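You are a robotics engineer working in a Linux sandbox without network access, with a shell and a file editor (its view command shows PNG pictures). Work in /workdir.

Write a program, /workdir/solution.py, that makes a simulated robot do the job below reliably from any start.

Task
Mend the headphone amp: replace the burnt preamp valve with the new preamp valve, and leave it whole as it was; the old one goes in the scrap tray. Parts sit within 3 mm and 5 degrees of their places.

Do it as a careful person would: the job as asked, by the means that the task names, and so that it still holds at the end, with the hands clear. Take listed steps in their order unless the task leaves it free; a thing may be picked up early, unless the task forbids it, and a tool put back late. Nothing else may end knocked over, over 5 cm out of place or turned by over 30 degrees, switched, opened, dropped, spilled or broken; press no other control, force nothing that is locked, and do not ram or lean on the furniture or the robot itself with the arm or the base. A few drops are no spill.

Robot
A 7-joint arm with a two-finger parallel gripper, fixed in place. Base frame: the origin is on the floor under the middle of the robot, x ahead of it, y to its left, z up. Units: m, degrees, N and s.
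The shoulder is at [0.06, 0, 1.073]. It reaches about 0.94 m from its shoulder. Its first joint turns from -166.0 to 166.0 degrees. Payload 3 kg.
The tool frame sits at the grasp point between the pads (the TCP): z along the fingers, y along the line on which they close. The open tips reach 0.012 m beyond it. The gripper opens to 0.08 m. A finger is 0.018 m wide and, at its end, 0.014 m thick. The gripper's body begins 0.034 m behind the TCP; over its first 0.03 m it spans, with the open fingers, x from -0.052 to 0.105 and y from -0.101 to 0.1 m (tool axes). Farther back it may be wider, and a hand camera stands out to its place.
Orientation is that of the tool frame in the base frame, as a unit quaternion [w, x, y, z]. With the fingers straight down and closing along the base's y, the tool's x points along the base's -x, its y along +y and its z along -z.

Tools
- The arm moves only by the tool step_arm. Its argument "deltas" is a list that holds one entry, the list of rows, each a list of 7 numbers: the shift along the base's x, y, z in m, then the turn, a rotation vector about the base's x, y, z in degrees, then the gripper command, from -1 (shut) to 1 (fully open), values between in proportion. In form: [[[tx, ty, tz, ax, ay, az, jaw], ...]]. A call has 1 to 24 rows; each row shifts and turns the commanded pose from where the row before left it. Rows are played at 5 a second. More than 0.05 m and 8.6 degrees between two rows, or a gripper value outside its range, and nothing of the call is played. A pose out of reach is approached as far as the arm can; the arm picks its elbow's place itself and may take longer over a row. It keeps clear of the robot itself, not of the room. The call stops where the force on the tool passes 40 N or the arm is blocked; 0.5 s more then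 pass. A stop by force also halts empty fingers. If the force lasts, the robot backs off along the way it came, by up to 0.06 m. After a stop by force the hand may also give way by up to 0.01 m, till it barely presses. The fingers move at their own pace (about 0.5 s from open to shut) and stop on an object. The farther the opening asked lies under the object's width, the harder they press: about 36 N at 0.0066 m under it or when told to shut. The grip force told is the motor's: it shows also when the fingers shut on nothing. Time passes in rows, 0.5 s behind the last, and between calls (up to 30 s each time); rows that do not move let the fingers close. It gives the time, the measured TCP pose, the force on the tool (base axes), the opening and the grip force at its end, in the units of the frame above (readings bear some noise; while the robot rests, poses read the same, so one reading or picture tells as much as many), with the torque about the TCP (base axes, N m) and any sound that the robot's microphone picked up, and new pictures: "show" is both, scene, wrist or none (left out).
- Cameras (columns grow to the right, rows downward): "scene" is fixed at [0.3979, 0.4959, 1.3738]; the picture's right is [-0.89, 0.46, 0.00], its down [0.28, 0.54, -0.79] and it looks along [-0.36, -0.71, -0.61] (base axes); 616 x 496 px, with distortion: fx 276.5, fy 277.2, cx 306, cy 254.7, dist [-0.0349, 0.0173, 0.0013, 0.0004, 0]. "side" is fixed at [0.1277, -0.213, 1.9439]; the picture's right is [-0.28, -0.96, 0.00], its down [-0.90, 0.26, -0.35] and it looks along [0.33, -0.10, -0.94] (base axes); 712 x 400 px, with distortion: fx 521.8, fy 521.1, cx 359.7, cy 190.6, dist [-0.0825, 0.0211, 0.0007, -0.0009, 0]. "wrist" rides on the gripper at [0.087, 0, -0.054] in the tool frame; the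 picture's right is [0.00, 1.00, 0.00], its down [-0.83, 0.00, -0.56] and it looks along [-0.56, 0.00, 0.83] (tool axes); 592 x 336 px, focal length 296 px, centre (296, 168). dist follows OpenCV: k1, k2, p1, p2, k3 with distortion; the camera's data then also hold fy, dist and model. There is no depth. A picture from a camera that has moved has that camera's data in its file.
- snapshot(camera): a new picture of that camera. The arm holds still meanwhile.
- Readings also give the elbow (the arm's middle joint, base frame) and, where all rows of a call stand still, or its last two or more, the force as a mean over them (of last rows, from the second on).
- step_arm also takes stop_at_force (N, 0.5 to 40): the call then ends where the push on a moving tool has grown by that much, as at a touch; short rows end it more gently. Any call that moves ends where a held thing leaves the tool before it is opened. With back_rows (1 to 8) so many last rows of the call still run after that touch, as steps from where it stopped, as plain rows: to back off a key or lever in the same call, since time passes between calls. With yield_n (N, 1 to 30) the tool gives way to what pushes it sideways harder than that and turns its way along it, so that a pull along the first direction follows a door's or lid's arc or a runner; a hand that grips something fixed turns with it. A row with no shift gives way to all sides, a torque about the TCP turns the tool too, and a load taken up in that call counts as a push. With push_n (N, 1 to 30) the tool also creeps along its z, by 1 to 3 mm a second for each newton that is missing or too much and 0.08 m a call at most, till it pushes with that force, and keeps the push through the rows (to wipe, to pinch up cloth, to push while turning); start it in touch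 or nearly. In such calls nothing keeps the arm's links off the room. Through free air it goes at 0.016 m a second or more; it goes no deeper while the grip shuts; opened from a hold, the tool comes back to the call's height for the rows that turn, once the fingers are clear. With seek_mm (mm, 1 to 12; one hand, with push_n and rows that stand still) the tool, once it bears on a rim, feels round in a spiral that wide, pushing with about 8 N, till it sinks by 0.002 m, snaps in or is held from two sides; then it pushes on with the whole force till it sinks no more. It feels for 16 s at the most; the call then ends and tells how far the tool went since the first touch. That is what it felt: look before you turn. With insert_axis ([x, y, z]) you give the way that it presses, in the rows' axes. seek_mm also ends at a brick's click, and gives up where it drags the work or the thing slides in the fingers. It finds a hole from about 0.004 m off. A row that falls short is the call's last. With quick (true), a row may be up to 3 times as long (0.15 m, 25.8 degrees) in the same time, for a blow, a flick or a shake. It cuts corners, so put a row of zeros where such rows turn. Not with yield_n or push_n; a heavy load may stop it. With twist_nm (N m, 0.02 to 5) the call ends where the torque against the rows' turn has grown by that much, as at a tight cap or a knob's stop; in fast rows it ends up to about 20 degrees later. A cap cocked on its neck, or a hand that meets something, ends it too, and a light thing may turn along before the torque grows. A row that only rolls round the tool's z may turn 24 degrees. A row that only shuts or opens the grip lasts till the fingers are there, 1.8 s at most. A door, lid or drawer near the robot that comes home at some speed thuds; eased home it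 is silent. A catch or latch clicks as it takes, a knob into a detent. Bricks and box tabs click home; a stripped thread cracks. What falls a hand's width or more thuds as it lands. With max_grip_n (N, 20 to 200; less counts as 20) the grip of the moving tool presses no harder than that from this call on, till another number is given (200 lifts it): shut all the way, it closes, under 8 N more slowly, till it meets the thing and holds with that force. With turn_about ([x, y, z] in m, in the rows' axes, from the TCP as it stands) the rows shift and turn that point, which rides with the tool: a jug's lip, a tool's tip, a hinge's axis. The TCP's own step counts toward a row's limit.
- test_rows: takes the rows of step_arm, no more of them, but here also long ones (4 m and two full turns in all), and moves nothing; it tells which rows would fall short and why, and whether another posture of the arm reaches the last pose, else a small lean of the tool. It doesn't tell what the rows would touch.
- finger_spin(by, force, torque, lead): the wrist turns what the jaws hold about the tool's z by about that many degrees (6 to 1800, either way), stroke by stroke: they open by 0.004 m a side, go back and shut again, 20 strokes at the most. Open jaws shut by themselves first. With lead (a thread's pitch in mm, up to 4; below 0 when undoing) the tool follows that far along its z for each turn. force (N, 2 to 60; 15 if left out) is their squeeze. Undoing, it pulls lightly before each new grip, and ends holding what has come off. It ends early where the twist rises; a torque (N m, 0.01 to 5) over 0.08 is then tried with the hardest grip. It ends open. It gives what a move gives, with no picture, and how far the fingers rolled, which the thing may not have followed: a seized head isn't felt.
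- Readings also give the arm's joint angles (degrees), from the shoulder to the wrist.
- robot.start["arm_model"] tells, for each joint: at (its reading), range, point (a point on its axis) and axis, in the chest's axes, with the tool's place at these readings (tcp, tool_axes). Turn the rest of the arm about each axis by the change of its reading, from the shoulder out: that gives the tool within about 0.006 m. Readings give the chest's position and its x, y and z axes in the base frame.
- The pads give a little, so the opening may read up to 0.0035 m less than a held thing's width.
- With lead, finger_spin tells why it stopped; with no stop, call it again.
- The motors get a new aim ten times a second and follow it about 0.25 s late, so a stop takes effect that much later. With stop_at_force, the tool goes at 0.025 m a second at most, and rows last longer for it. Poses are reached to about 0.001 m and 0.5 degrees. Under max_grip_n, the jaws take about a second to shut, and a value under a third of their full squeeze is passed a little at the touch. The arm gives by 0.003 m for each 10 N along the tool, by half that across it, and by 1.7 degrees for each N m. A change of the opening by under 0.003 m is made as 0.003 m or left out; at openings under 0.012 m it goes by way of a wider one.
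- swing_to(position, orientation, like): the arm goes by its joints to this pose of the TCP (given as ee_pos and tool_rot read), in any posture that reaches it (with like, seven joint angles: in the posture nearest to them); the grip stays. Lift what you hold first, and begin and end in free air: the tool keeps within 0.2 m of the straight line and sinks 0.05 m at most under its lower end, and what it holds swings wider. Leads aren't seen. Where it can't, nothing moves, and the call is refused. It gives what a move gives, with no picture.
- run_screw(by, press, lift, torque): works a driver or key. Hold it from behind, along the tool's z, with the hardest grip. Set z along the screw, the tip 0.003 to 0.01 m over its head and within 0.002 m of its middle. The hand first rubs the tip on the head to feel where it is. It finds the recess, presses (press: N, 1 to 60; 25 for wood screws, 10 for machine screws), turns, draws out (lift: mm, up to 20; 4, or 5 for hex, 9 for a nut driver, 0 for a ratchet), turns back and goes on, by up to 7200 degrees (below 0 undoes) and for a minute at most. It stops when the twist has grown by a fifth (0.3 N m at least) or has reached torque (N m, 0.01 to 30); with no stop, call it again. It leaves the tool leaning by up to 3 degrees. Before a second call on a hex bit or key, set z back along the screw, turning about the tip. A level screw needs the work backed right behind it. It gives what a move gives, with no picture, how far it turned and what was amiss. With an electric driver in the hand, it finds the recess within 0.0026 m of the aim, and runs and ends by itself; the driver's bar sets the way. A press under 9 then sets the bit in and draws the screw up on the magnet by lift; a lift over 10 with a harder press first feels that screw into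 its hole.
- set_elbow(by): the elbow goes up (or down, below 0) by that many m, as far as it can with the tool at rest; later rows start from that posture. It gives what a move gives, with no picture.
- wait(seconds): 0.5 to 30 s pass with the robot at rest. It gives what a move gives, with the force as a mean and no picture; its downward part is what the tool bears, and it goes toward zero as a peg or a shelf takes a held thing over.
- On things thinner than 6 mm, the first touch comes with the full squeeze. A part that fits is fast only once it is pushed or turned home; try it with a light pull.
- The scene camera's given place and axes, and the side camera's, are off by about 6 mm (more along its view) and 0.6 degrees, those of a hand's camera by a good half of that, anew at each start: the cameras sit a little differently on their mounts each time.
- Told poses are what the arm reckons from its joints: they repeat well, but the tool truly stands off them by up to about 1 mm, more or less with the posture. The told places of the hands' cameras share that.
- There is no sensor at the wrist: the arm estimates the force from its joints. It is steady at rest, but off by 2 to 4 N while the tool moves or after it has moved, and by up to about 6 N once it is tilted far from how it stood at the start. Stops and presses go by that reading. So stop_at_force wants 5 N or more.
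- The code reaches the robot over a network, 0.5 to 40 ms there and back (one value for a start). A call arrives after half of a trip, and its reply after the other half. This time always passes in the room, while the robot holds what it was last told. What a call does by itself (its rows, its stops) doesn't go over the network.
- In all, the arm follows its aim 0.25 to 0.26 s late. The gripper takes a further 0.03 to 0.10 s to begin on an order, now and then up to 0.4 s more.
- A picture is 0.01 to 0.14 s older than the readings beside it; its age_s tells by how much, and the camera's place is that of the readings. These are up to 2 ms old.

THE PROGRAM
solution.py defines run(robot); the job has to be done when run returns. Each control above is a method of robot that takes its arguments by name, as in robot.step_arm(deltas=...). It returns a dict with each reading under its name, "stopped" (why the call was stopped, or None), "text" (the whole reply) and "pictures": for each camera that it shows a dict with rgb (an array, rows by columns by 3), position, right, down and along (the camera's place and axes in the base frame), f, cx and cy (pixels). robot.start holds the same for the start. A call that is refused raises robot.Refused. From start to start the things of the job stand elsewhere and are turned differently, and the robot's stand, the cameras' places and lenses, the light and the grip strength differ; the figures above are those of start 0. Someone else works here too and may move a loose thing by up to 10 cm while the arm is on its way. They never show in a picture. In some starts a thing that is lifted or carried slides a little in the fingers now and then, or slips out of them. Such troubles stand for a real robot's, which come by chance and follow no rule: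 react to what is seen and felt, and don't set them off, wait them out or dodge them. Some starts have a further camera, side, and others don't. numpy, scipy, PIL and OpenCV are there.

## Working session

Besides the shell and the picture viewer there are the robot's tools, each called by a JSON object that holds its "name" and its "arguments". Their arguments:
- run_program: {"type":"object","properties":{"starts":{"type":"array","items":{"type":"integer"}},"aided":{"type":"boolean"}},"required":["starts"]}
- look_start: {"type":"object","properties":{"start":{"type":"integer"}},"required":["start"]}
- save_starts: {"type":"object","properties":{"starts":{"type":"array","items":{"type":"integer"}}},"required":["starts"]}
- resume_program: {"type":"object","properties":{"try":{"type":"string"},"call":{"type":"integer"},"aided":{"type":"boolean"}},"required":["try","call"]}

Start 0 reads:
t: 0.0
ee_pos: [0.0824, -0.4866, 1.1474]
tool_rot: [0.0, 0.0, 1.0, 0.001]
force: [0.0, 0.0, 0.0]
ft_torque: [0.0, 0.0, 0.0]
finger_gap: 0.08
gripper_force: 0.1
joint angles: [-84.0, -13.1, -3.1, 121.7, -0.7, 71.4, -86.7]
elbow: [0.057, -0.009, 1.3991]
chest position: [0.0001, -0.0001, 1.0732]
chest axes: [[1.0, 0.0, 0.0], [0.0, 1.0, 0.0], [0.0, 0.0, 1.0]]
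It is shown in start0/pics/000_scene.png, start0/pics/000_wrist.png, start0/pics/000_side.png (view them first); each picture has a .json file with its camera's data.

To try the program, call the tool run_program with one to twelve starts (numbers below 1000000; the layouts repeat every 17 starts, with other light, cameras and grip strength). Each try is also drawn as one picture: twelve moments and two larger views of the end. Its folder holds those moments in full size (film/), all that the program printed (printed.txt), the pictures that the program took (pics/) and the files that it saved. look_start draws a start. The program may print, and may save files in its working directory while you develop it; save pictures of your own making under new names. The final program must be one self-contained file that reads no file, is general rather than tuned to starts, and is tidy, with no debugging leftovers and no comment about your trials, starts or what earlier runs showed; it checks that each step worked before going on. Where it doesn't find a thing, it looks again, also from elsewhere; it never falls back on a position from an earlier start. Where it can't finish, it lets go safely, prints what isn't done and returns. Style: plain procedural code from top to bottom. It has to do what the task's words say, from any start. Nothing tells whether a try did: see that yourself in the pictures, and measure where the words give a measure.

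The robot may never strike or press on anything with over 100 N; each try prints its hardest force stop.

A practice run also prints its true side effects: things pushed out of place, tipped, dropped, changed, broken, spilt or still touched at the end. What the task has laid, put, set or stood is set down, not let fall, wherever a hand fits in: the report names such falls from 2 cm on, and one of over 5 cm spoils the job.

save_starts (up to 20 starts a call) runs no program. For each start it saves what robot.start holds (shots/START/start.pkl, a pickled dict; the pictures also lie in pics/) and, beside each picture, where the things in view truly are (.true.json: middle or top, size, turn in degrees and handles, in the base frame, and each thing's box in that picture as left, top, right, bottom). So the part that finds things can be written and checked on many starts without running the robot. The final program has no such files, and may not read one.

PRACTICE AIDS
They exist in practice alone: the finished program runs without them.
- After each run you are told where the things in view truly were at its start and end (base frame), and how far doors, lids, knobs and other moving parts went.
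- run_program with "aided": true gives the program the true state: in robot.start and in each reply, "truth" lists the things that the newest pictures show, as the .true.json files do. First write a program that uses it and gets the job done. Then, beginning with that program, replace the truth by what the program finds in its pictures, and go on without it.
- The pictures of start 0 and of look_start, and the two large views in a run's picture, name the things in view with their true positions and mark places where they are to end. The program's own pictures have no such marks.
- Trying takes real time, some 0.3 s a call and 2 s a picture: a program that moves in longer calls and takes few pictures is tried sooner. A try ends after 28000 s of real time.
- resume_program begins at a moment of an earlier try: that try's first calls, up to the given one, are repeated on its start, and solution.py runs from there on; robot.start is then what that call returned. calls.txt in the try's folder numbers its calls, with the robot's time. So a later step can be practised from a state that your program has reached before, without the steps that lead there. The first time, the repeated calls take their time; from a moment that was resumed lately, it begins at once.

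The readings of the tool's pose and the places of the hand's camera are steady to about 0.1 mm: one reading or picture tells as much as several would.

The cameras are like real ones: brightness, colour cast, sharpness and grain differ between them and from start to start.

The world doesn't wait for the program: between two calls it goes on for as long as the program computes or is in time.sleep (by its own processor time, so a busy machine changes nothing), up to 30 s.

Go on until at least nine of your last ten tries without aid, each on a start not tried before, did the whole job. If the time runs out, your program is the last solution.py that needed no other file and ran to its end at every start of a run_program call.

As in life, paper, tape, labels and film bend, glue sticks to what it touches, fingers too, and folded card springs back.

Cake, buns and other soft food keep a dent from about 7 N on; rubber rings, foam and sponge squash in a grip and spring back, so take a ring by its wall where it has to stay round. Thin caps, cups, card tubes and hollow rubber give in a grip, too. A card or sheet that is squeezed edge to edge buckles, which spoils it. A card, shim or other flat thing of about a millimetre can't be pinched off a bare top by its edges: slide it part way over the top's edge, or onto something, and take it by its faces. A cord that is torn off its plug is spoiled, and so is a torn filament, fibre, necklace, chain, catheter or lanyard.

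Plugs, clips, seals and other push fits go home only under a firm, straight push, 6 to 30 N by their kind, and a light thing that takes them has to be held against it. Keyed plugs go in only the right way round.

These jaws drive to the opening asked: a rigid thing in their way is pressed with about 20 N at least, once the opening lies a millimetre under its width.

```bash
cd /workdir; ls -laR . | head -50; cat start0/pics/*.json; nproc; free -g; python3 -c "import cv2, scipy, numpy; print(cv2.__version__, scipy.__version__, numpy.__version__)"
```

```text
.:
total 16
drwxr-xr-x  4 agent agent 4096 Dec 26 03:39 .
drwxr-xr-x 22 root  root  4096 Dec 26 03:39 ..
drwxr-xr-x  2 agent agent 4096 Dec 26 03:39 pics
drwxr-xr-x  3 agent agent 4096 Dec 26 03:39 start0

./pics:
total 8
drwxr-xr-x 2 agent agent 4096 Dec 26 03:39 .
drwxr-xr-x 4 agent agent 4096 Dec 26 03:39 ..

./start0:
total 12
drwxr-xr-x 3 agent agent 4096 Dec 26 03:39 .
drwxr-xr-x 4 agent agent 4096 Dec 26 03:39 ..
drwxr-xr-x 2 agent agent 4096 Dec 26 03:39 pics

./start0/pics:
total 1188
drwxr-xr-x 2 agent agent   4096 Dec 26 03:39 .
drwxr-xr-x 3 agent agent   4096 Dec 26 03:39 ..
-rw-r--r-- 1 agent agent    274 Jan  1  1970 000_scene.json
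-rw-r--r-- 1 agent agent 502011 Jan  1  1970 000_scene.png
-rw-r--r-- 1 agent agent    277 Jan  1  1970 000_side.json
-rw-r--r-- 1 agent agent 438951 Jan  1  1970 000_side.png
-rw-r--r-- 1 agent agent    191 Jan  1  1970 000_wrist.json
-rw-r--r-- 1 agent agent 249168 Jan  1  1970 000_wrist.png
{"position": [0.3979, 0.4959, 1.3738], "right": [-0.8893, 0.4574, 0.0], "down": [0.2782, 0.541, -0.7937], "along": [-0.363, -0.7058, -0.6083], "f": 276.5, "cx": 306.0, "cy": 254.7, "fy": 277.2, "dist": [-0.0349, 0.0173, 0.0013, 0.0004, 0], "model": "radial", "age_s": 0.133}{"position": [0.1277, -0.213, 1.9439], "right": [-0.2759, -0.9612, 0.0], "down": [-0.902, 0.2589, -0.3456], "along": [0.3322, -0.0953, -0.9384], "f": 521.8, "cx": 359.7, "cy": 190.6, "fy": 521.1, "dist": [-0.0825, 0.0211, 0.0007, -0.0009, 0], "model": "radial", "age_s": 0.132}{"position": [-0.004, -0.4861, 1.2009], "right": [0.0004, 1.0, 0.0003], "down": [0.827, -0.0005, 0.5622], "along": [0.5622, 0.0, -0.827], "f": 295.5, "cx": 296.0, "cy": 168.0, "age_s": 0.116}2
               total        used        free      shared  buff/cache   available
Mem:               3           0           3           0           0           3
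Swap:              0           0           0
4.12.0 1.16.1 2.3.5
```

View /workdir/start0/pics/000_scene.png

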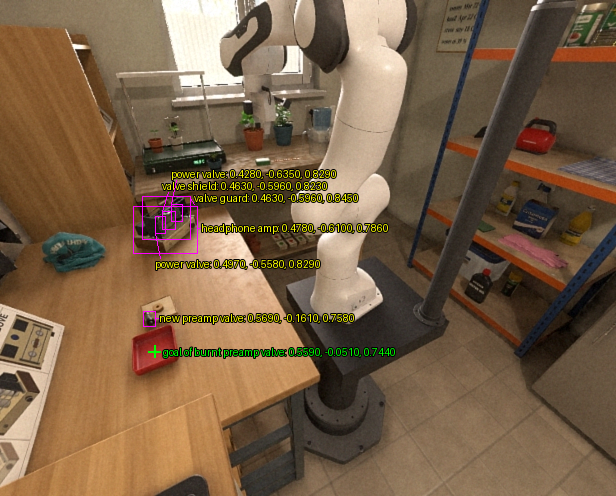

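View /workdir/start0/pics/000_wrist.png

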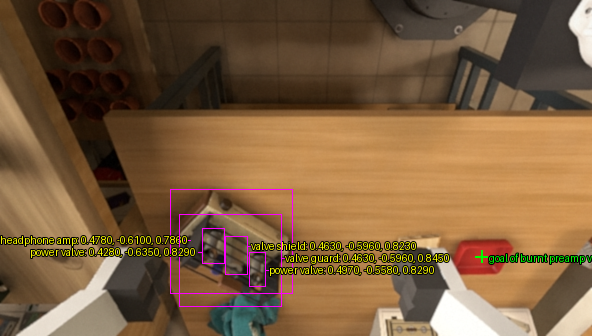

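View /workdir/start0/pics/000_side.png

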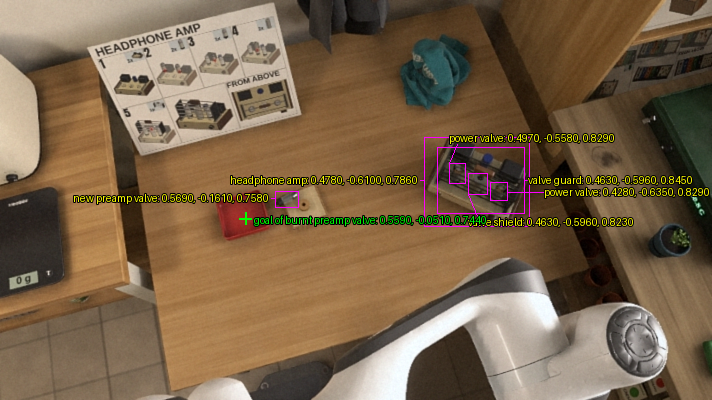

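{"name": "save_starts", "arguments": {"starts": [0,1,2,3,4,5,6,7,8,9,10,11,12,13,14,15,16]}}

```text
shots/0: start.pkl, pics/000_scene.true.json, pics/000_wrist.true.json, pics/000_side.true.json
shots/1: start.pkl, pics/000_scene.true.json, pics/000_wrist.true.json, pics/000_side.true.json
shots/2: start.pkl, pics/000_scene.true.json, pics/000_wrist.true.json, pics/000_side.true.json
shots/3: start.pkl, pics/000_scene.true.json, pics/000_wrist.true.json, pics/000_side.true.json
shots/4: start.pkl, pics/000_scene.true.json, pics/000_wrist.true.json, pics/000_side.true.json
shots/5: start.pkl, pics/000_scene.true.json, pics/000_wrist.true.json, pics/000_side.true.json
shots/6: start.pkl, pics/000_scene.true.json, pics/000_wrist.true.json, pics/000_side.true.json
shots/7: start.pkl, pics/000_scene.true.json, pics/000_wrist.true.json, pics/000_side.true.json
shots/8: start.pkl, pics/000_scene.true.json, pics/000_wrist.true.json, pics/000_side.true.json
shots/9: start.pkl, pics/000_scene.true.json, pics/000_wrist.true.json, pics/000_side.true.json
shots/10: start.pkl, pics/000_scene.true.json, pics/000_wrist.true.json, pics/000_side.true.json
shots/11: start.pkl, pics/000_scene.true.json, pics/000_wrist.true.json, pics/000_side.true.json
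shots/12: start.pkl, pics/000_scene.true.json, pics/000_wrist.true.json, pics/000_side.true.json
shots/13: start.pkl, pics/000_scene.true.json, pics/000_wrist.true.json, pics/000_side.true.json
shots/14: start.pkl, pics/000_scene.true.json, pics/000_wrist.true.json, pics/000_side.true.json
shots/15: start.pkl, pics/000_scene.true.json, pics/000_wrist.true.json, pics/000_side.true.json
shots/16: start.pkl, pics/000_scene.true.json, pics/000_wrist.true.json, pics/000_side.true.json
```

```bash
cd /workdir; ls -R shots | head -40; cat shots/0/pics/*side*.true.json
```

```text
shots:
0
1
10
11
12
13
14
15
16
2
3
4
5
6
7
8
9

shots/0:
pics
start.pkl

shots/0/pics:
000_scene.json
000_scene.png
000_scene.true.json
000_side.json
000_side.png
000_side.true.json
000_wrist.json
000_wrist.png
000_wrist.true.json

shots/1:
pics
start.pkl

shots/1/pics:
000_scene.json
{"time_s": 0.0, "things": [{"name": "headphone amp", "centre": [0.478, -0.61, 0.786], "size": [0.216, 0.143, 0.092], "yaw": -132.0, "tilt": 0, "foot_top_z": [0.74, 0.832], "box": [424, 137, 529, 226]}, {"name": "valve shield", "centre": [0.463, -0.596, 0.823], "size": [0.031, 0.031, 0.066], "yaw": -132.0, "tilt": 0, "foot_top_z": [0.79, 0.856], "box": [468, 173, 487, 194]}, {"name": "valve guard", "centre": [0.463, -0.596, 0.845], "size": [0.175, 0.056, 0.111], "yaw": -132.0, "tilt": 0, "foot_top_z": [0.79, 0.901], "box": [437, 147, 524, 213]}, {"name": "power valve", "centre": [0.497, -0.558, 0.829], "size": [0.027, 0.026, 0.076], "yaw": -132.0, "tilt": 0, "foot_top_z": [0.791, 0.867], "box": [449, 163, 465, 183]}, {"name": "power valve", "centre": [0.428, -0.635, 0.829], "size": [0.027, 0.026, 0.076], "yaw": -132.0, "tilt": 0, "foot_top_z": [0.791, 0.867], "box": [490, 182, 507, 200]}, {"name": "new preamp valve", "centre":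 [0.569, -0.161, 0.758], "size": [0.022, 0.021, 0.06], "yaw": 12.0, "tilt": 97, "foot_top_z": [0.742, 0.774], "box": [275, 191, 298, 207]}, {"name": "scrap tray inside", "top": [0.559, -0.051, 0.744], "size": [0.102, 0.092], "yaw": -89.0}]}
```

```bash
cd /workdir; cat > ov.py <<'E'
import pickle, json, glob, numpy as np
for s in range(17):
    st=pickle.load(open(f'shots/{s}/start.pkl','rb'))
    print('==',s, np.round(st['ee_pos'],3), np.round(st['tool_rot'],3), {k:v['rgb'].shape for k,v in st['pictures'].items()}, st.get('chest_position'))
    th={}
    for f in glob.glob(f'shots/{s}/pics/*.true.json'):
        for t in json.load(open(f))['things']:
            k=(t['name'],tuple(t.get('centre',t.get('top'))))
            th.setdefault(k,[t,[]])[1].append(f.split('_')[-1].split('.')[0])
    for k,(t,c) in sorted(th.items()):
        print('   ',t['name'],t.get('centre',t.get('top')),t['size'],t['yaw'],t.get('tilt'),t.get('foot_top_z'),c, {a:b for a,b in t.items() if a not in('name','centre','top','size','yaw','tilt','foot_top_z','box')})
st=pickle.load(open(f'shots/0/start.pkl','rb'))
for k,v in st.items():
    if k!='pictures': print(k,v)
E
python3 ov.py
```

```text
== 0 [ 0.082 -0.487  1.147] [0.    0.    1.    0.001] {'scene': (496, 616, 3), 'wrist': (336, 592, 3), 'side': (400, 712, 3)} None
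    headphone amp [0.478, -0.61, 0.786] [0.216, 0.143, 0.092] -132.0 0 [0.74, 0.832] ['wrist', 'side', 'scene'] {}
    new preamp valve [0.569, -0.161, 0.758] [0.022, 0.021, 0.06] 12.0 97 [0.742, 0.774] ['wrist', 'side', 'scene'] {}
    power valve [0.428, -0.635, 0.829] [0.027, 0.026, 0.076] -132.0 0 [0.791, 0.867] ['wrist', 'side', 'scene'] {}
    power valve [0.497, -0.558, 0.829] [0.027, 0.026, 0.076] -132.0 0 [0.791, 0.867] ['wrist', 'side', 'scene'] {}
    scrap tray inside [0.559, -0.051, 0.744] [0.102, 0.092] -89.0 None None ['wrist', 'side', 'scene'] {}
    valve guard [0.463, -0.596, 0.845] [0.175, 0.056, 0.111] -132.0 0 [0.79, 0.901] ['wrist', 'side', 'scene'] {}
    valve shield [0.463, -0.596, 0.823] [0.031, 0.031, 0.066] -132.0 0 [0.79, 0.856] ['wrist', 'side', 'scene'] {}
== 1 [0.455 0.249 1.078] [0. 0. 1. 0.] {'scene': (496, 616, 3), 'wrist': (336, 592, 3), 'side': (400, 712, 3)} None
    burnt preamp valve [0.783, 0.121, 0.821] [0.022, 0.021, 0.06] -93.0 0 [0.791, 0.851] ['wrist', 'side', 'scene'] {}
    headphone amp [0.804, 0.12, 0.786] [0.216, 0.143, 0.092] -93.0 0 [0.74, 0.832] ['wrist', 'side', 'scene'] {}
    new preamp valve [0.5, 0.488, 0.758] [0.022, 0.021, 0.06] 58.0 97 [0.744, 0.772] ['wrist', 'side', 'scene'] {}
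    power valve [0.78, 0.069, 0.829] [0.027, 0.026, 0.076] -93.0 0 [0.791, 0.867] ['wrist', 'side', 'scene'] {}
    power valve [0.786, 0.173, 0.829] [0.027, 0.026, 0.076] -93.0 0 [0.791, 0.867] ['wrist', 'side', 'scene'] {}
    scrap tray inside [0.412, 0.552, 0.744] [0.102, 0.092] -43.0 None None ['wrist', 'side', 'scene'] {}
    valve board [0.514, 0.452, 0.749] [0.09, 0.09, 0.018] -41.0 0 [0.74, 0.758] ['wrist', 'side', 'scene'] {}
    valve guard [0.783, 0.121, 0.845] [0.175, 0.056, 0.111] -93.0 0 [0.79, 0.901] ['wrist', 'side', 'scene'] {}
    valve shield [0.783, 0.121, 0.823] [0.031, 0.031, 0.066] -93.0 0 [0.79, 0.856] ['wrist', 'side', 'scene'] {}
== 2 [0.385 0.295 1.093] [0. 0. 1. 0.] {'scene': (496, 616, 3), 'wrist': (336, 592, 3), 'side': (400, 712, 3)} None
    headphone amp [0.693, 0.039, 0.786] [0.216, 0.143, 0.092] -40.0 0 [0.74, 0.832] ['wrist', 'side', 'scene'] {}
    new preamp valve [0.588, 0.445, 0.756] [0.022, 0.021, 0.06] 125.0 111 [0.733, 0.778] ['wrist', 'side', 'scene'] {}
    power valve [0.639, 0.057, 0.829] [0.027, 0.026, 0.076] -40.0 0 [0.791, 0.867] ['wrist', 'side', 'scene'] {}
    power valve [0.72, -0.01, 0.829] [0.027, 0.026, 0.076] -40.0 0 [0.791, 0.867] ['wrist', 'side', 'scene'] {}
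    scrap tray [0.457, 0.511, 0.752] [0.11, 0.1, 0.025] -45.0 0 [0.74, 0.765] ['wrist', 'side', 'scene'] {}
    scrap tray inside [0.457, 0.511, 0.744] [0.102, 0.092] -45.0 None None ['wrist', 'side', 'scene'] {}
    valve board [0.539, 0.417, 0.749] [0.09, 0.09, 0.018] -45.0 0 [0.74, 0.758] ['wrist', 'side', 'scene'] {}
    valve guard [0.68, 0.023, 0.845] [0.175, 0.056, 0.111] -40.0 0 [0.79, 0.901] ['wrist', 'side', 'scene'] {}
    valve shield [0.68, 0.023, 0.823] [0.031, 0.031, 0.066] -40.0 0 [0.79, 0.856] ['wrist', 'side', 'scene'] {}
== 3 [ 0.394 -0.242  1.15 ] [0. 0. 1. 0.] {'scene': (496, 616, 3), 'wrist': (336, 592, 3), 'side': (400, 712, 3)} None
    burnt preamp valve [0.45, -0.498, 0.821] [0.022, 0.021, 0.06] -103.0 0 [0.791, 0.851] ['wrist', 'side', 'scene'] {}
    headphone amp [0.47, -0.503, 0.786] [0.216, 0.143, 0.092] -103.0 0 [0.74, 0.832] ['wrist', 'side', 'scene'] {}
    new preamp valve [0.5, -0.252, 0.758] [0.022, 0.021, 0.06] -43.0 85 [0.745, 0.772] ['wrist', 'side', 'scene'] {}
    power valve [0.439, -0.549, 0.829] [0.027, 0.026, 0.076] -103.0 0 [0.791, 0.867] ['wrist', 'side', 'scene'] {}
    power valve [0.462, -0.447, 0.829] [0.027, 0.026, 0.076] -103.0 0 [0.791, 0.867] ['wrist', 'side', 'scene'] {}
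    scrap tray [0.553, -0.12, 0.752] [0.11, 0.1, 0.025] -91.0 0 [0.74, 0.765] ['wrist', 'side', 'scene'] {}
    scrap tray inside [0.553, -0.12, 0.744] [0.102, 0.092] -91.0 None None ['wrist', 'side', 'scene'] {}
    valve board [0.535, -0.239, 0.749] [0.09, 0.09, 0.018] -92.0 0 [0.74, 0.758] ['wrist', 'side', 'scene'] {}
    valve guard [0.45, -0.498, 0.845] [0.175, 0.056, 0.111] -103.0 0 [0.79, 0.901] ['wrist', 'side', 'scene'] {}
    valve shield [0.45, -0.498, 0.823] [0.031, 0.031, 0.066] -103.0 0 [0.79, 0.856] ['wrist', 'side', 'scene'] {}
== 4 [0.451 0.024 1.135] [0. 0. 1. 0.] {'scene': (496, 616, 3), 'wrist': (336, 592, 3), 'side': (400, 712, 3)} None
    burnt preamp valve [0.587, -0.433, 0.821] [0.022, 0.021, 0.06] -155.0 0 [0.791, 0.851] ['wrist', 'side', 'scene'] {}
    headphone amp [0.595, -0.452, 0.786] [0.216, 0.143, 0.092] -155.0 0 [0.74, 0.832] ['wrist', 'side', 'scene'] {}
    new preamp valve [0.546, -0.18, 0.75] [0.022, 0.021, 0.06] -102.0 90 [0.736, 0.765] ['wrist', 'side', 'scene'] {}
    power valve [0.54, -0.456, 0.829] [0.027, 0.026, 0.076] -155.0 0 [0.791, 0.867] ['wrist', 'side', 'scene'] {}
    power valve [0.634, -0.411, 0.829] [0.027, 0.026, 0.076] -155.0 0 [0.791, 0.867] ['wrist', 'side', 'scene'] {}
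    scrap tray [0.61, 0.04, 0.752] [0.11, 0.1, 0.025] -80.0 0 [0.74, 0.765] ['wrist', 'side', 'scene'] {}
    scrap tray inside [0.61, 0.04, 0.744] [0.102, 0.092] -80.0 None None ['wrist', 'side', 'scene'] {}
    valve board [0.58, -0.09, 0.749] [0.09, 0.09, 0.018] -90.0 0 [0.74, 0.758] ['wrist', 'side', 'scene'] {}
    valve guard [0.587, -0.433, 0.845] [0.175, 0.056, 0.111] -155.0 0 [0.79, 0.901] ['wrist', 'side', 'scene'] {}
    valve shield [0.587, -0.433, 0.823] [0.031, 0.031, 0.066] -155.0 0 [0.79, 0.856] ['wrist', 'side', 'scene'] {}
== 5 [ 0.464 -0.132  1.141] [0. 0. 1. 0.] {'scene': (496, 616, 3), 'wrist': (336, 592, 3), 'side': (400, 712, 3)} None
    burnt preamp valve [0.482, -0.416, 0.821] [0.022, 0.021, 0.06] -36.0 0 [0.791, 0.851] ['wrist', 'side', 'scene'] {}
    headphone amp [0.494, -0.399, 0.786] [0.216, 0.143, 0.092] -36.0 0 [0.74, 0.832] ['wrist', 'side', 'scene'] {}
    new preamp valve [0.551, -0.029, 0.759] [0.022, 0.021, 0.06] -1.0 90 [0.749, 0.77] ['wrist', 'side', 'scene'] {}
    power valve [0.44, -0.386, 0.829] [0.027, 0.026, 0.076] -36.0 0 [0.791, 0.867] ['wrist', 'side', 'scene'] {}
    power valve [0.524, -0.446, 0.829] [0.027, 0.026, 0.076] -36.0 0 [0.791, 0.867] ['wrist', 'side', 'scene'] {}
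    scrap tray inside [0.549, 0.099, 0.744] [0.102, 0.092] -104.0 None None ['wrist', 'side', 'scene'] {}
    valve board [0.596, -0.04, 0.749] [0.09, 0.09, 0.018] -84.0 0 [0.74, 0.758] ['wrist', 'side', 'scene'] {}
    valve guard [0.482, -0.416, 0.845] [0.175, 0.056, 0.111] -36.0 0 [0.79, 0.901] ['wrist', 'side', 'scene'] {}
    valve shield [0.482, -0.416, 0.823] [0.031, 0.031, 0.066] -36.0 0 [0.79, 0.856] ['wrist', 'side', 'scene'] {}
== 6 [ 0.358 -0.327  1.088] [0. 0. 1. 0.] {'scene': (496, 616, 3), 'wrist': (336, 592, 3), 'side': (400, 712, 3)} None
    burnt preamp valve [0.564, -0.373, 0.821] [0.022, 0.021, 0.06] -119.0 0 [0.791, 0.851] ['wrist', 'side', 'scene'] {}
    headphone amp [0.582, -0.383, 0.786] [0.216, 0.143, 0.092] -119.0 0 [0.74, 0.832] ['wrist', 'side', 'scene'] {}
    new preamp valve [0.625, -0.117, 0.756] [0.022, 0.021, 0.06] 72.0 90 [0.742, 0.771] ['wrist', 'side', 'scene'] {}
    power valve [0.538, -0.419, 0.829] [0.027, 0.026, 0.076] -119.0 0 [0.791, 0.867] ['wrist', 'side', 'scene'] {}
    power valve [0.589, -0.328, 0.829] [0.027, 0.026, 0.076] -119.0 0 [0.791, 0.867] ['wrist', 'side', 'scene'] {}
    scrap tray inside [0.619, -0.004, 0.744] [0.102, 0.092] -82.0 None None ['wrist', 'side', 'scene'] {}
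    valve guard [0.564, -0.373, 0.845] [0.175, 0.056, 0.111] -119.0 0 [0.79, 0.901] ['wrist', 'side', 'scene'] {}
    valve shield [0.564, -0.373, 0.823] [0.031, 0.031, 0.066] -119.0 0 [0.79, 0.856] ['wrist', 'side', 'scene'] {}
== 7 [0.457 0.232 1.127] [0. 0. 1. 0.] {'scene': (496, 616, 3), 'wrist': (336, 592, 3), 'side': (400, 712, 3)} None
    burnt preamp valve [0.751, 0.203, 0.821] [0.022, 0.021, 0.06] -65.0 0 [0.791, 0.851] ['wrist', 'side', 'scene'] {}
    headphone amp [0.77, 0.212, 0.786] [0.216, 0.143, 0.092] -65.0 0 [0.74, 0.832] ['wrist', 'side', 'scene'] {}
    new preamp valve [0.482, 0.446, 0.75] [0.022, 0.021, 0.06] -50.0 90 [0.736, 0.765] ['wrist', 'side', 'scene'] {}
    power valve [0.729, 0.25, 0.829] [0.027, 0.026, 0.076] -65.0 0 [0.791, 0.867] ['wrist', 'side', 'scene'] {}
    power valve [0.773, 0.156, 0.829] [0.027, 0.026, 0.076] -65.0 0 [0.791, 0.867] ['wrist', 'side', 'scene'] {}
    scrap tray [0.402, 0.448, 0.752] [0.11, 0.1, 0.025] -23.0 0 [0.74, 0.765] ['wrist', 'side', 'scene'] {}
    scrap tray inside [0.402, 0.448, 0.744] [0.102, 0.092] -23.0 None None ['wrist', 'side', 'scene'] {}
    valve board [0.514, 0.379, 0.749] [0.09, 0.09, 0.018] -23.0 0 [0.74, 0.758] ['wrist', 'side', 'scene'] {}
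    valve guard [0.751, 0.203, 0.845] [0.175, 0.056, 0.111] -65.0 0 [0.79, 0.901] ['wrist', 'side', 'scene'] {}
    valve shield [0.751, 0.203, 0.823] [0.031, 0.031, 0.066] -65.0 0 [0.79, 0.856] ['wrist', 'side', 'scene'] {}
== 8 [0.506 0.027 1.161] [0. 0. 1. 0.] {'scene': (496, 616, 3), 'wrist': (336, 592, 3), 'side': (400, 712, 3)} None
    burnt preamp valve [0.783, 0.158, 0.821] [0.022, 0.021, 0.06] -46.0 0 [0.791, 0.851] ['wrist', 'side', 'scene'] {}
    headphone amp [0.798, 0.173, 0.786] [0.216, 0.143, 0.092] -46.0 0 [0.74, 0.832] ['wrist', 'side', 'scene'] {}
    new preamp valve [0.561, 0.389, 0.76] [0.022, 0.021, 0.06] 171.0 93 [0.745, 0.774] ['wrist', 'side', 'scene'] {}
    power valve [0.747, 0.196, 0.829] [0.027, 0.026, 0.076] -46.0 0 [0.791, 0.867] ['wrist', 'side', 'scene'] {}
    power valve [0.819, 0.121, 0.829] [0.027, 0.026, 0.076] -46.0 0 [0.791, 0.867] ['wrist', 'side', 'scene'] {}
    scrap tray inside [0.455, 0.453, 0.744] [0.102, 0.092] -47.0 None None ['wrist', 'side', 'scene'] {}
    valve guard [0.783, 0.158, 0.845] [0.175, 0.056, 0.111] -46.0 0 [0.79, 0.901] ['wrist', 'side', 'scene'] {}
    valve shield [0.783, 0.158, 0.823] [0.031, 0.031, 0.066] -46.0 0 [0.79, 0.856] ['wrist', 'side', 'scene'] {}
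== 9 [ 0.457 -0.222  1.174] [0. 0. 1. 0.] {'scene': (496, 616, 3), 'wrist': (336, 592, 3), 'side': (400, 712, 3)} None
    headphone amp [0.74, -0.006, 0.786] [0.216, 0.143, 0.092] -11.0 0 [0.74, 0.832] ['wrist', 'side', 'scene'] {}
    new preamp valve [0.581, 0.34, 0.756] [0.022, 0.021, 0.06] 132.0 90 [0.743, 0.77] ['wrist', 'side', 'scene'] {}
    power valve [0.686, -0.016, 0.829] [0.027, 0.026, 0.076] -11.0 0 [0.791, 0.867] ['wrist', 'side', 'scene'] {}
    power valve [0.788, -0.035, 0.829] [0.027, 0.026, 0.076] -11.0 0 [0.791, 0.867] ['wrist', 'side', 'scene'] {}
    scrap tray inside [0.505, 0.424, 0.744] [0.102, 0.092] -35.0 None None ['wrist', 'side', 'scene'] {}
    valve guard [0.737, -0.026, 0.845] [0.175, 0.056, 0.111] -11.0 0 [0.79, 0.901] ['wrist', 'side', 'scene'] {}
    valve shield [0.737, -0.026, 0.823] [0.031, 0.031, 0.066] -11.0 0 [0.79, 0.856] ['wrist', 'side', 'scene'] {}
== 10 [0.354 0.343 1.104] [0. 0. 1. 0.] {'scene': (496, 616, 3), 'wrist': (336, 592, 3), 'side': (400, 712, 3)} None
    headphone amp [0.829, 0.112, 0.786] [0.216, 0.143, 0.092] -17.0 0 [0.74, 0.832] ['wrist', 'side', 'scene'] {}
    new preamp valve [0.573, 0.343, 0.757] [0.022, 0.021, 0.06] 146.0 89 [0.741, 0.772] ['wrist', 'side', 'scene'] {}
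    power valve [0.773, 0.108, 0.829] [0.027, 0.026, 0.076] -17.0 0 [0.791, 0.867] ['wrist', 'side', 'scene'] {}
    power valve [0.873, 0.077, 0.829] [0.027, 0.026, 0.076] -17.0 0 [0.791, 0.867] ['wrist', 'side', 'scene'] {}
    scrap tray [0.474, 0.451, 0.752] [0.11, 0.1, 0.025] -43.0 0 [0.74, 0.765] ['wrist', 'side', 'scene'] {}
    scrap tray inside [0.474, 0.451, 0.744] [0.102, 0.092] -43.0 None None ['wrist', 'side', 'scene'] {}
    valve board [0.545, 0.346, 0.749] [0.09, 0.09, 0.018] -45.0 0 [0.74, 0.758] ['wrist', 'side', 'scene'] {}
    valve guard [0.823, 0.093, 0.845] [0.175, 0.056, 0.111] -17.0 0 [0.79, 0.901] ['wrist', 'side', 'scene'] {}
    valve shield [0.823, 0.093, 0.823] [0.031, 0.031, 0.066] -17.0 0 [0.79, 0.856] ['wrist', 'side', 'scene'] {}
== 11 [ 0.386 -0.026  1.179] [0. 0. 1. 0.] {'scene': (496, 616, 3), 'wrist': (336, 592, 3), 'side': (400, 712, 3)} None
    headphone amp [0.654, -0.457, 0.786] [0.216, 0.143, 0.092] -38.0 0 [0.74, 0.832] ['wrist', 'side', 'scene'] {}
    new preamp valve [0.527, -0.243, 0.756] [0.022, 0.021, 0.06] -101.0 111 [0.733, 0.779] ['wrist', 'side', 'scene'] {}
    power valve [0.601, -0.441, 0.829] [0.027, 0.026, 0.076] -38.0 0 [0.791, 0.867] ['wrist', 'side', 'scene'] {}
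    power valve [0.682, -0.505, 0.829] [0.027, 0.026, 0.076] -38.0 0 [0.791, 0.867] ['wrist', 'side', 'scene'] {}
    scrap tray inside [0.564, -0.11, 0.744] [0.102, 0.092] -91.0 None None ['wrist', 'side', 'scene'] {}
    valve guard [0.642, -0.473, 0.845] [0.175, 0.056, 0.111] -38.0 0 [0.79, 0.901] ['wrist', 'side', 'scene'] {}
    valve shield [0.642, -0.473, 0.823] [0.031, 0.031, 0.066] -38.0 0 [0.79, 0.856] ['wrist', 'side', 'scene'] {}
== 12 [ 0.426 -0.242  1.142] [-0.001  0.     1.     0.001] {'scene': (496, 616, 3), 'wrist': (336, 592, 3), 'side': (400, 712, 3)} None
    headphone amp [0.738, -0.027, 0.786] [0.216, 0.143, 0.092] -54.0 0 [0.74, 0.832] ['wrist', 'side', 'scene'] {}
    new preamp valve [0.579, 0.404, 0.758] [0.022, 0.021, 0.06] 93.0 96 [0.742, 0.773] ['wrist', 'side', 'scene'] {}
    power valve [0.691, 0.003, 0.829] [0.027, 0.026, 0.076] -54.0 0 [0.791, 0.867] ['wrist', 'side', 'scene'] {}
    power valve [0.752, -0.081, 0.829] [0.027, 0.026, 0.076] -54.0 0 [0.791, 0.867] ['wrist', 'side', 'scene'] {}
    scrap tray inside [0.502, 0.488, 0.744] [0.102, 0.092] -45.0 None None ['wrist', 'side', 'scene'] {}
    valve guard [0.721, -0.039, 0.845] [0.175, 0.056, 0.111] -54.0 0 [0.79, 0.901] ['wrist', 'side', 'scene'] {}
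    valve shield [0.721, -0.039, 0.823] [0.031, 0.031, 0.066] -54.0 0 [0.79, 0.856] ['wrist', 'side', 'scene'] {}
== 13 [ 0.329 -0.307  1.178] [-0.001  0.     1.     0.   ] {'scene': (496, 616, 3), 'wrist': (336, 592, 3), 'side': (400, 712, 3)} None
    headphone amp [0.684, -0.434, 0.786] [0.216, 0.143, 0.092] -94.0 0 [0.74, 0.832] ['wrist', 'side', 'scene'] {}
    new preamp valve [0.552, -0.22, 0.759] [0.022, 0.021, 0.06] -178.0 90 [0.749, 0.77] ['wrist', 'side', 'scene'] {}
    power valve [0.661, -0.484, 0.829] [0.027, 0.026, 0.076] -94.0 0 [0.791, 0.867] ['wrist', 'side', 'scene'] {}
    power valve [0.667, -0.381, 0.829] [0.027, 0.026, 0.076] -94.0 0 [0.791, 0.867] ['wrist', 'side', 'scene'] {}
    scrap tray inside [0.564, -0.057, 0.744] [0.102, 0.092] -102.0 None None ['wrist', 'side', 'scene'] {}
    valve guard [0.664, -0.432, 0.845] [0.175, 0.056, 0.111] -94.0 0 [0.79, 0.901] ['wrist', 'side', 'scene'] {}
    valve shield [0.664, -0.432, 0.823] [0.031, 0.031, 0.066] -94.0 0 [0.79, 0.856] ['wrist', 'side', 'scene'] {}
== 14 [0.162 0.464 1.131] [0. 0. 1. 0.] {'scene': (496, 616, 3), 'wrist': (336, 592, 3), 'side': (400, 712, 3)} None
    headphone amp [0.636, 0.301, 0.786] [0.216, 0.143, 0.092] 1.0 0 [0.74, 0.832] ['wrist', 'side', 'scene'] {}Traceback (most recent call last):
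  File "/workdir/ov.py", line 11, in <module>
    print('   ',t['name'],t.get('centre',t.get('top')),t['size'],t['yaw'],t.get('tilt'),t.get('foot_top_z'),c, {a:b for a,b in t.items() if a not in('name','centre','top','size','yaw','tilt','foot_top_z','box')})
                                                       ~^^^^^^^^
KeyError: 'size'
```

```bash
cd /workdir; sed -i "s/t\['size'\],t\['yaw'\]/t.get('size'),t.get('yaw')/; s/range(17)/range(14,17)/" ov.py; python3 ov.py
```

```text
== 14 [0.162 0.464 1.131] [0. 0. 1. 0.] {'scene': (496, 616, 3), 'wrist': (336, 592, 3), 'side': (400, 712, 3)} None
    headphone amp [0.636, 0.301, 0.786] [0.216, 0.143, 0.092] 1.0 0 [0.74, 0.832] ['wrist', 'side', 'scene'] {}
    kitchen scale tare button [0.07, 0.77, 0.899] None None None None ['wrist', 'side', 'scene'] {'handles': [[0.07, 0.77, 0.901]], 'moves': 'slides', 'axis': [0.0, 0.0, -1.0], 'now': -0.0, 'shut_open': [0.0, 0.002]}
    new preamp valve [0.453, 0.408, 0.756] [0.022, 0.021, 0.06] 46.0 91 [0.741, 0.772] ['wrist', 'side', 'scene'] {}
    power valve [0.585, 0.279, 0.829] [0.027, 0.026, 0.076] 1.0 0 [0.791, 0.867] ['wrist', 'side', 'scene'] {}
    power valve [0.689, 0.281, 0.829] [0.027, 0.026, 0.076] 1.0 0 [0.791, 0.867] ['wrist', 'side', 'scene'] {}
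    scrap tray inside [0.403, 0.536, 0.744] [0.102, 0.092] -54.0 None None ['wrist', 'side', 'scene'] {}
    valve guard [0.637, 0.28, 0.845] [0.175, 0.056, 0.111] 1.0 0 [0.79, 0.901] ['wrist', 'side', 'scene'] {}
    valve shield [0.637, 0.28, 0.823] [0.031, 0.031, 0.066] 1.0 0 [0.79, 0.856] ['wrist', 'side', 'scene'] {}
== 15 [ 0.385 -0.178  1.119] [0. 0. 1. 0.] {'scene': (496, 616, 3), 'wrist': (336, 592, 3), 'side': (400, 712, 3)} None
    burnt preamp valve [0.529, -0.551, 0.821] [0.022, 0.021, 0.06] -150.0 0 [0.791, 0.851] ['wrist', 'side', 'scene'] {}
    headphone amp [0.539, -0.569, 0.786] [0.216, 0.143, 0.092] -150.0 0 [0.74, 0.832] ['wrist', 'side', 'scene'] {}
    new preamp valve [0.638, -0.119, 0.755] [0.022, 0.021, 0.06] -137.0 77 [0.738, 0.772] ['wrist', 'side', 'scene'] {}
    power valve [0.484, -0.577, 0.829] [0.027, 0.026, 0.076] -150.0 0 [0.791, 0.867] ['wrist', 'side', 'scene'] {}
    power valve [0.574, -0.526, 0.829] [0.027, 0.026, 0.076] -150.0 0 [0.791, 0.867] ['wrist', 'side', 'scene'] {}
    scrap tray inside [0.599, 0.042, 0.744] [0.102, 0.092] -83.0 None None ['wrist', 'side', 'scene'] {}
    valve board [0.58, -0.09, 0.749] [0.09, 0.09, 0.018] -90.0 0 [0.74, 0.758] ['wrist', 'side', 'scene'] {}
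    valve guard [0.529, -0.551, 0.845] [0.175, 0.056, 0.111] -150.0 0 [0.79, 0.901] ['wrist', 'side', 'scene'] {}
    valve shield [0.529, -0.551, 0.823] [0.031, 0.031, 0.066] -150.0 0 [0.79, 0.856] ['wrist', 'side', 'scene'] {}
== 16 [0.391 0.288 1.124] [0.    0.001 1.    0.   ] {'scene': (496, 616, 3), 'wrist': (336, 592, 3), 'side': (400, 712, 3)} None
    headphone amp [0.76, 0.048, 0.786] [0.216, 0.143, 0.092] -21.0 0 [0.74, 0.832] ['wrist', 'side', 'scene'] {}
    new preamp valve [0.689, 0.396, 0.758] [0.022, 0.021, 0.06] 12.0 97 [0.744, 0.773] ['wrist', 'side', 'scene'] {}
    power valve [0.704, 0.047, 0.829] [0.027, 0.026, 0.076] -21.0 0 [0.791, 0.867] ['wrist', 'side', 'scene'] {}
    power valve [0.801, 0.01, 0.829] [0.027, 0.026, 0.076] -21.0 0 [0.791, 0.867] ['wrist', 'side', 'scene'] {}
    scrap tray inside [0.585, 0.492, 0.744] [0.102, 0.092] -51.0 None None ['wrist', 'side', 'scene'] {}
    valve guard [0.752, 0.029, 0.845] [0.175, 0.056, 0.111] -21.0 0 [0.79, 0.901] ['wrist', 'side', 'scene'] {}
    valve shield [0.752, 0.029, 0.823] [0.031, 0.031, 0.066] -21.0 0 [0.79, 0.856] ['wrist', 'side', 'scene'] {}
stopped None
text t: 0.0
ee_pos: [0.0824, -0.4866, 1.1474]
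tool_rot: [0.0, 0.0, 1.0, 0.001]
force: [0.0, 0.0, 0.0]
ft_torque: [0.0, 0.0, 0.0]
finger_gap: 0.08
gripper_force: 0.1
joint angles: [-84.0, -13.1, -3.1, 121.7, -0.7, 71.4, -86.7]
elbow: [0.057, -0.009, 1.3991]
chest position: [0.0001, -0.0001, 1.0732]
chest axes: [[1.0, 0.0, 0.0], [0.0, 1.0, 0.0], [0.0, 0.0, 1.0]]
t 0.0
ee_pos [0.0824, -0.4866, 1.1474]
tool_rot [0.0, 0.0, 1.0, 0.001]
force [0.0, 0.0, 0.0]
ft_torque [0.0, 0.0, 0.0]
finger_gap 0.08
gripper_force 0.1
joint angles [-84.0, -13.1, -3.1, 121.7, -0.7, 71.4, -86.7]
elbow [0.057, -0.009, 1.3991]
chest position [0.0001, -0.0001, 1.0732]
chest axes [[1.0, 0.0, 0.0], [0.0, 1.0, 0.0], [0.0, 0.0, 1.0]]
arm_model {'at': [-84.01, -13.07, -3.07, 121.75, -0.72, 71.36, -86.75], 'range': [[-164.0, 164.0], [-99.0, 99.0], [-164.0, 164.0], [6.0, 174.0], [-164.0, 164.0], [-33.0, 179.0], [-209.0, 119.0]], 'point': [[0.06, 0.0, 0.0], [0.06, 0.0, 0.0], [0.0525, 0.0711, 0.3078], [0.0565, -0.0092, 0.3264], [0.0775, -0.3988, 0.2815], [0.0775, -0.3988, 0.2815], [0.0825, -0.4866, 0.1744]], 'axis': [[0.0, 0.0, 1.0], [0.9945, 0.1043, 0.0], [-0.0236, 0.2249, 0.9741], [0.9986, 0.0523, 0.0121], [0.0534, -0.9457, -0.3205], [0.9984, 0.0563, 0.0002], [0.0001, 0.001, -1.0]], 'slides': [False, False, False, False, False, False, False], 'tcp': [0.0825, -0.4865, 0.0744], 'tool_axes': [[-1.0, 0.0004, -0.0001], [0.0004, 1.0, 0.001], [0.0001, 0.001, -1.0]]}
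```

```bash
cd /workdir; mkdir -p tmp; python3 -c "
import cv2, numpy as np
ims=[]
for s in range(1,10):
    im=cv2.imread(f'shots/{s}/pics/000_side.png'); im=cv2.resize(im,(640,360)); cv2.putText(im,str(s),(5,25),0,1,(0,255,255),2); ims.append(im)
cv2.imwrite('tmp/m.png',np.vstack([np.hstack(ims[i*3:i*3+3]) for i in range(3)]))
"
```

```text
(no output)
```

View /workdir/tmp/m.png

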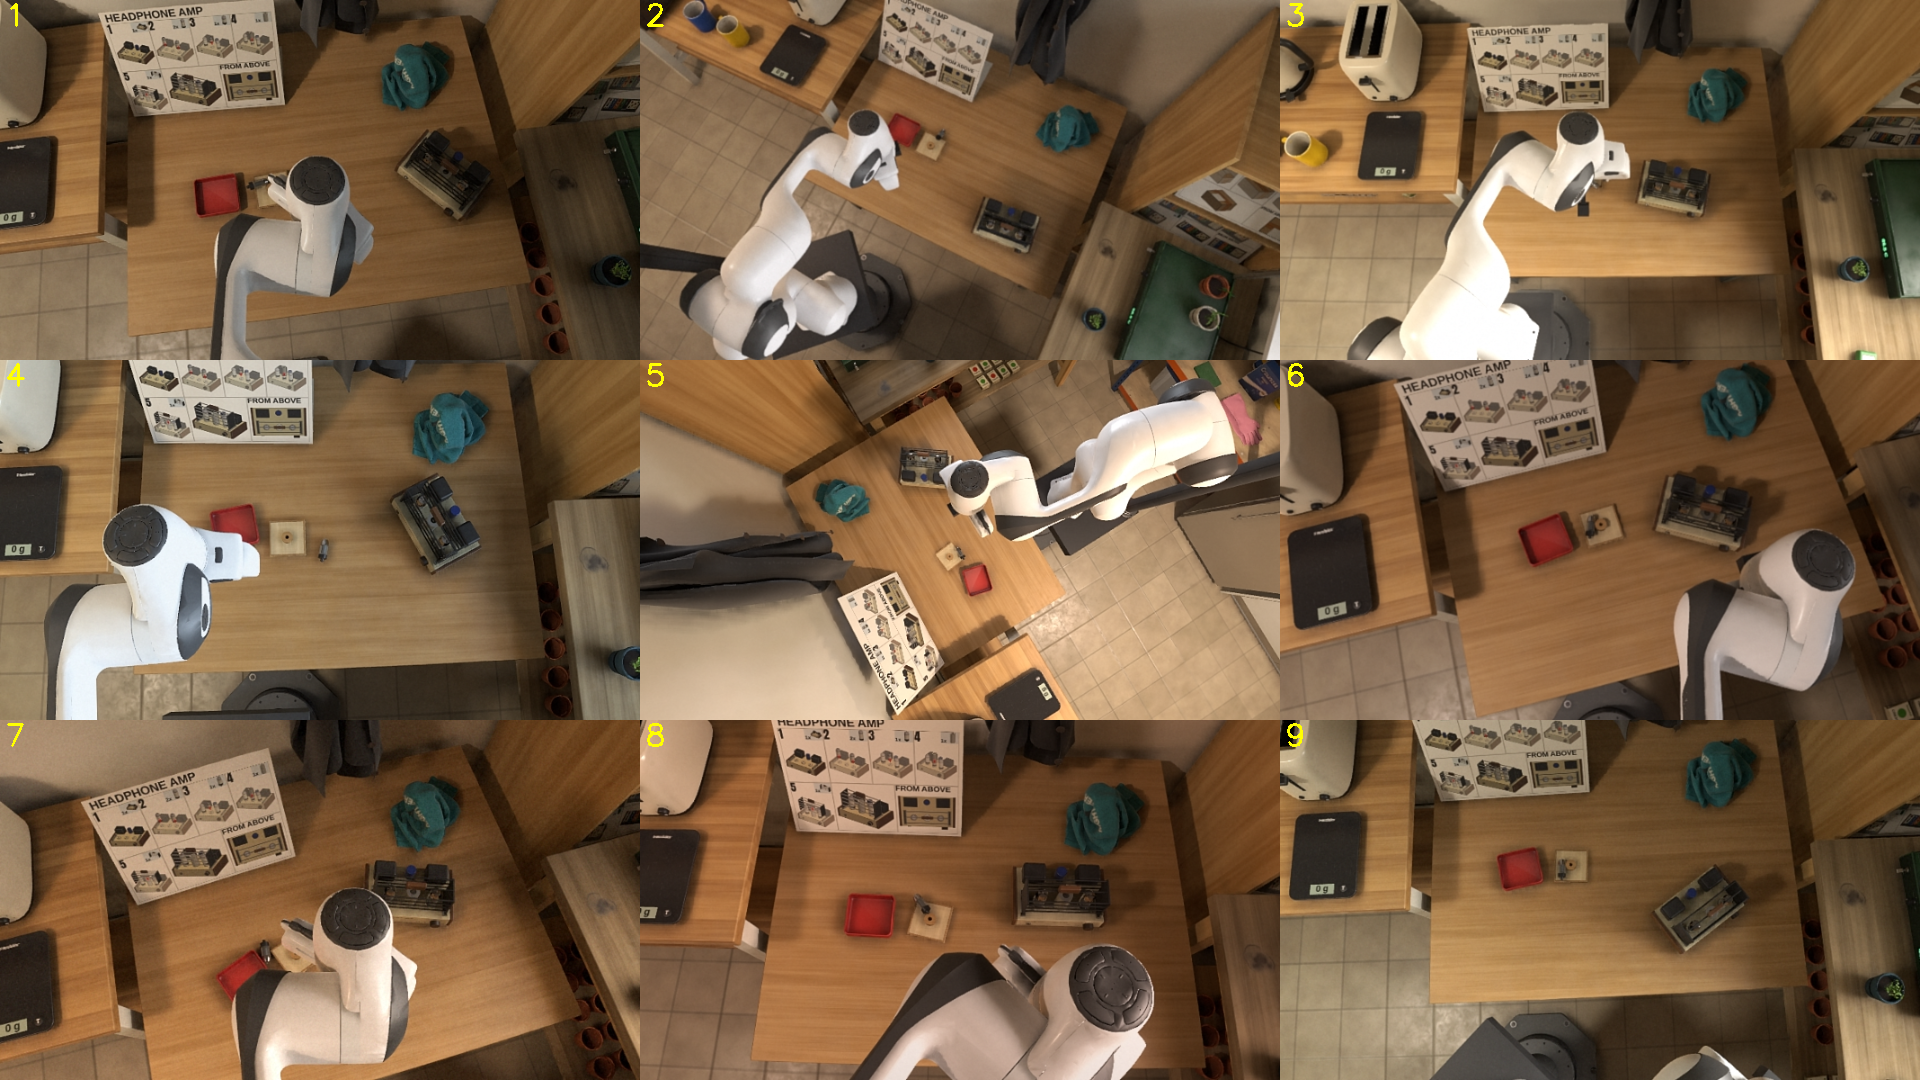

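```bash
cd /workdir; cat > lib0.py <<'E'
import numpy as np, cv2, pickle, json
from scipy.spatial.transform import Rotation as Rot
np.set_printoptions(precision=4, suppress=True, linewidth=160)
CAM_T=np.array([0.087,0,-0.054]); CAM_ALONG=np.array([-0.5622,0,0.827])
S={}
def quat2R(q): return Rot.from_quat([q[1],q[2],q[3],q[0]]).as_matrix()
def R2quat(R):
    q=Rot.from_matrix(R).as_quat(); return [float(q[3]),float(q[0]),float(q[1]),float(q[2])]
def unit(v): v=np.array(v,float); return v/np.linalg.norm(v)
def Rz(d): return Rot.from_euler('z',d,degrees=True).as_matrix()
def rv(axis,d): return Rot.from_rotvec(unit(axis)*np.radians(d)).as_matrix()
def down(yaw):
    # tool x points along -(cos yaw, sin yaw)
    return Rz(yaw)@np.diag([-1.,1,-1])
def init(robot):
    S['robot']=robot; note(robot.start); S['jaw']=float(np.clip(robot.start['finger_gap']/0.04-1,-1,1))
def note(r):
    S['r']=r; S['p']=np.array(r['ee_pos']); S['R']=quat2R(r['tool_rot']); return r
def rows_to(p0,R0,p,R,jaw,step=0.04,turn=8.0):
    d=np.array(p)-p0; w=Rot.from_matrix(R@R0.T).as_rotvec(degrees=True)
    n=int(max(1,np.ceil(np.linalg.norm(d)/step),np.ceil(np.linalg.norm(w)/turn)))
    return [[*map(float,d/n),*map(float,w/n),float(jaw)] for _ in range(n)]
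def move(p,R=None,jaw=None,step=0.04,turn=8.0,**kw):
    if R is None: R=S['R']
    if jaw is not None: S['jaw']=jaw
    rows=rows_to(S['p'],S['R'],p,R,S['jaw'],step,turn)
    for i in range(0,len(rows),24):
        r=note(S['robot'].step_arm(deltas=[rows[i:i+24]],**kw))
        if r['stopped']: print('stopped',r['stopped']); break
    return r
def grip(gap,n=3,**kw):
    S['jaw']=float(np.clip(gap/0.04-1,-1,1))
    return note(S['robot'].step_arm(deltas=[[[0,0,0,0,0,0,S['jaw']]]*n],**kw))
def show(tag):
    r=S['r']; print(tag,'t',r['t'],'p',r['ee_pos'],'q',r['tool_rot'],'F',r['force'],'T',r['ft_torque'],'gap',r['finger_gap'],'gf',r['gripper_force'],'J',r['joint angles'],'stop',r['stopped'])
def snap(name,cam='wrist'):
    r=S['robot'].snapshot(camera=cam)
    pic=r['pictures'][cam]
    cv2.imwrite(name+'.png',pic['rgb'][...,::-1])
    pickle.dump(dict(pic=pic,truth=r.get('truth'),p=S['p'],R=S['R'],gap=S['r']['finger_gap']),open(name+'.pkl','wb'))
    return r
def look_pose(target,dist,az,el):
    # camera looks at target along heading az, el degrees below level
    a=np.array([np.cos(np.radians(az))*np.cos(np.radians(el)),np.sin(np.radians(az))*np.cos(np.radians(el)),-np.sin(np.radians(el))])
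    R0=down(az); y=R0[:,1]
    R=rv(y,el-55.8)@R0
    return np.array(target)-dist*a-R@CAM_T,R
def thing(truth,name):
    if isinstance(truth,dict): truth=truth.get('things',truth)
    return [t for t in truth if t['name']==name]
E
cat > solution.py <<'E'
exec(open('/workdir/lib0.py').read())
def run(robot):
    init(robot)
    print(robot.start['truth'])
E
cat lib0.py > solution.py; cat >> solution.py <<'E'
def run(robot):
    init(robot)
    T=robot.start['truth']; print(T)
    amp=thing(T,'valve guard')[0]; c=np.array(amp['centre']); yaw=amp['yaw']
    nv=np.array(thing(T,'new preamp valve')[0]['centre'])
    p,R=look_pose([0.93,0.0,0.86],0.35,0,45); move(p,R); show('card'); r=snap('card'); print(r['text']); print(r.keys())
    p,R=look_pose(nv,0.2,0,70); move(p+[0,0,.1],R); move(p,R); show('nv'); snap('nv0')
    p,R=look_pose(nv,0.16,60,60); move(p,R); show('nv'); snap('nv1')
    p,R=look_pose(nv,0.16,-60,60); move(p,R); show('nv'); snap('nv2')
    move(S['p']+[0,0,.25])
    for i,(az,el,d) in enumerate([(yaw+90,60,.25),(yaw+90,90,.22),(yaw+90,35,.24),(yaw+45,45,.24),(yaw,45,.25),(yaw+135,45,.24)]):
        p,R=look_pose(c,d,az,el); move(p,R); show('amp'); snap(f'amp{i}')
E
```

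```text
(no output)
```

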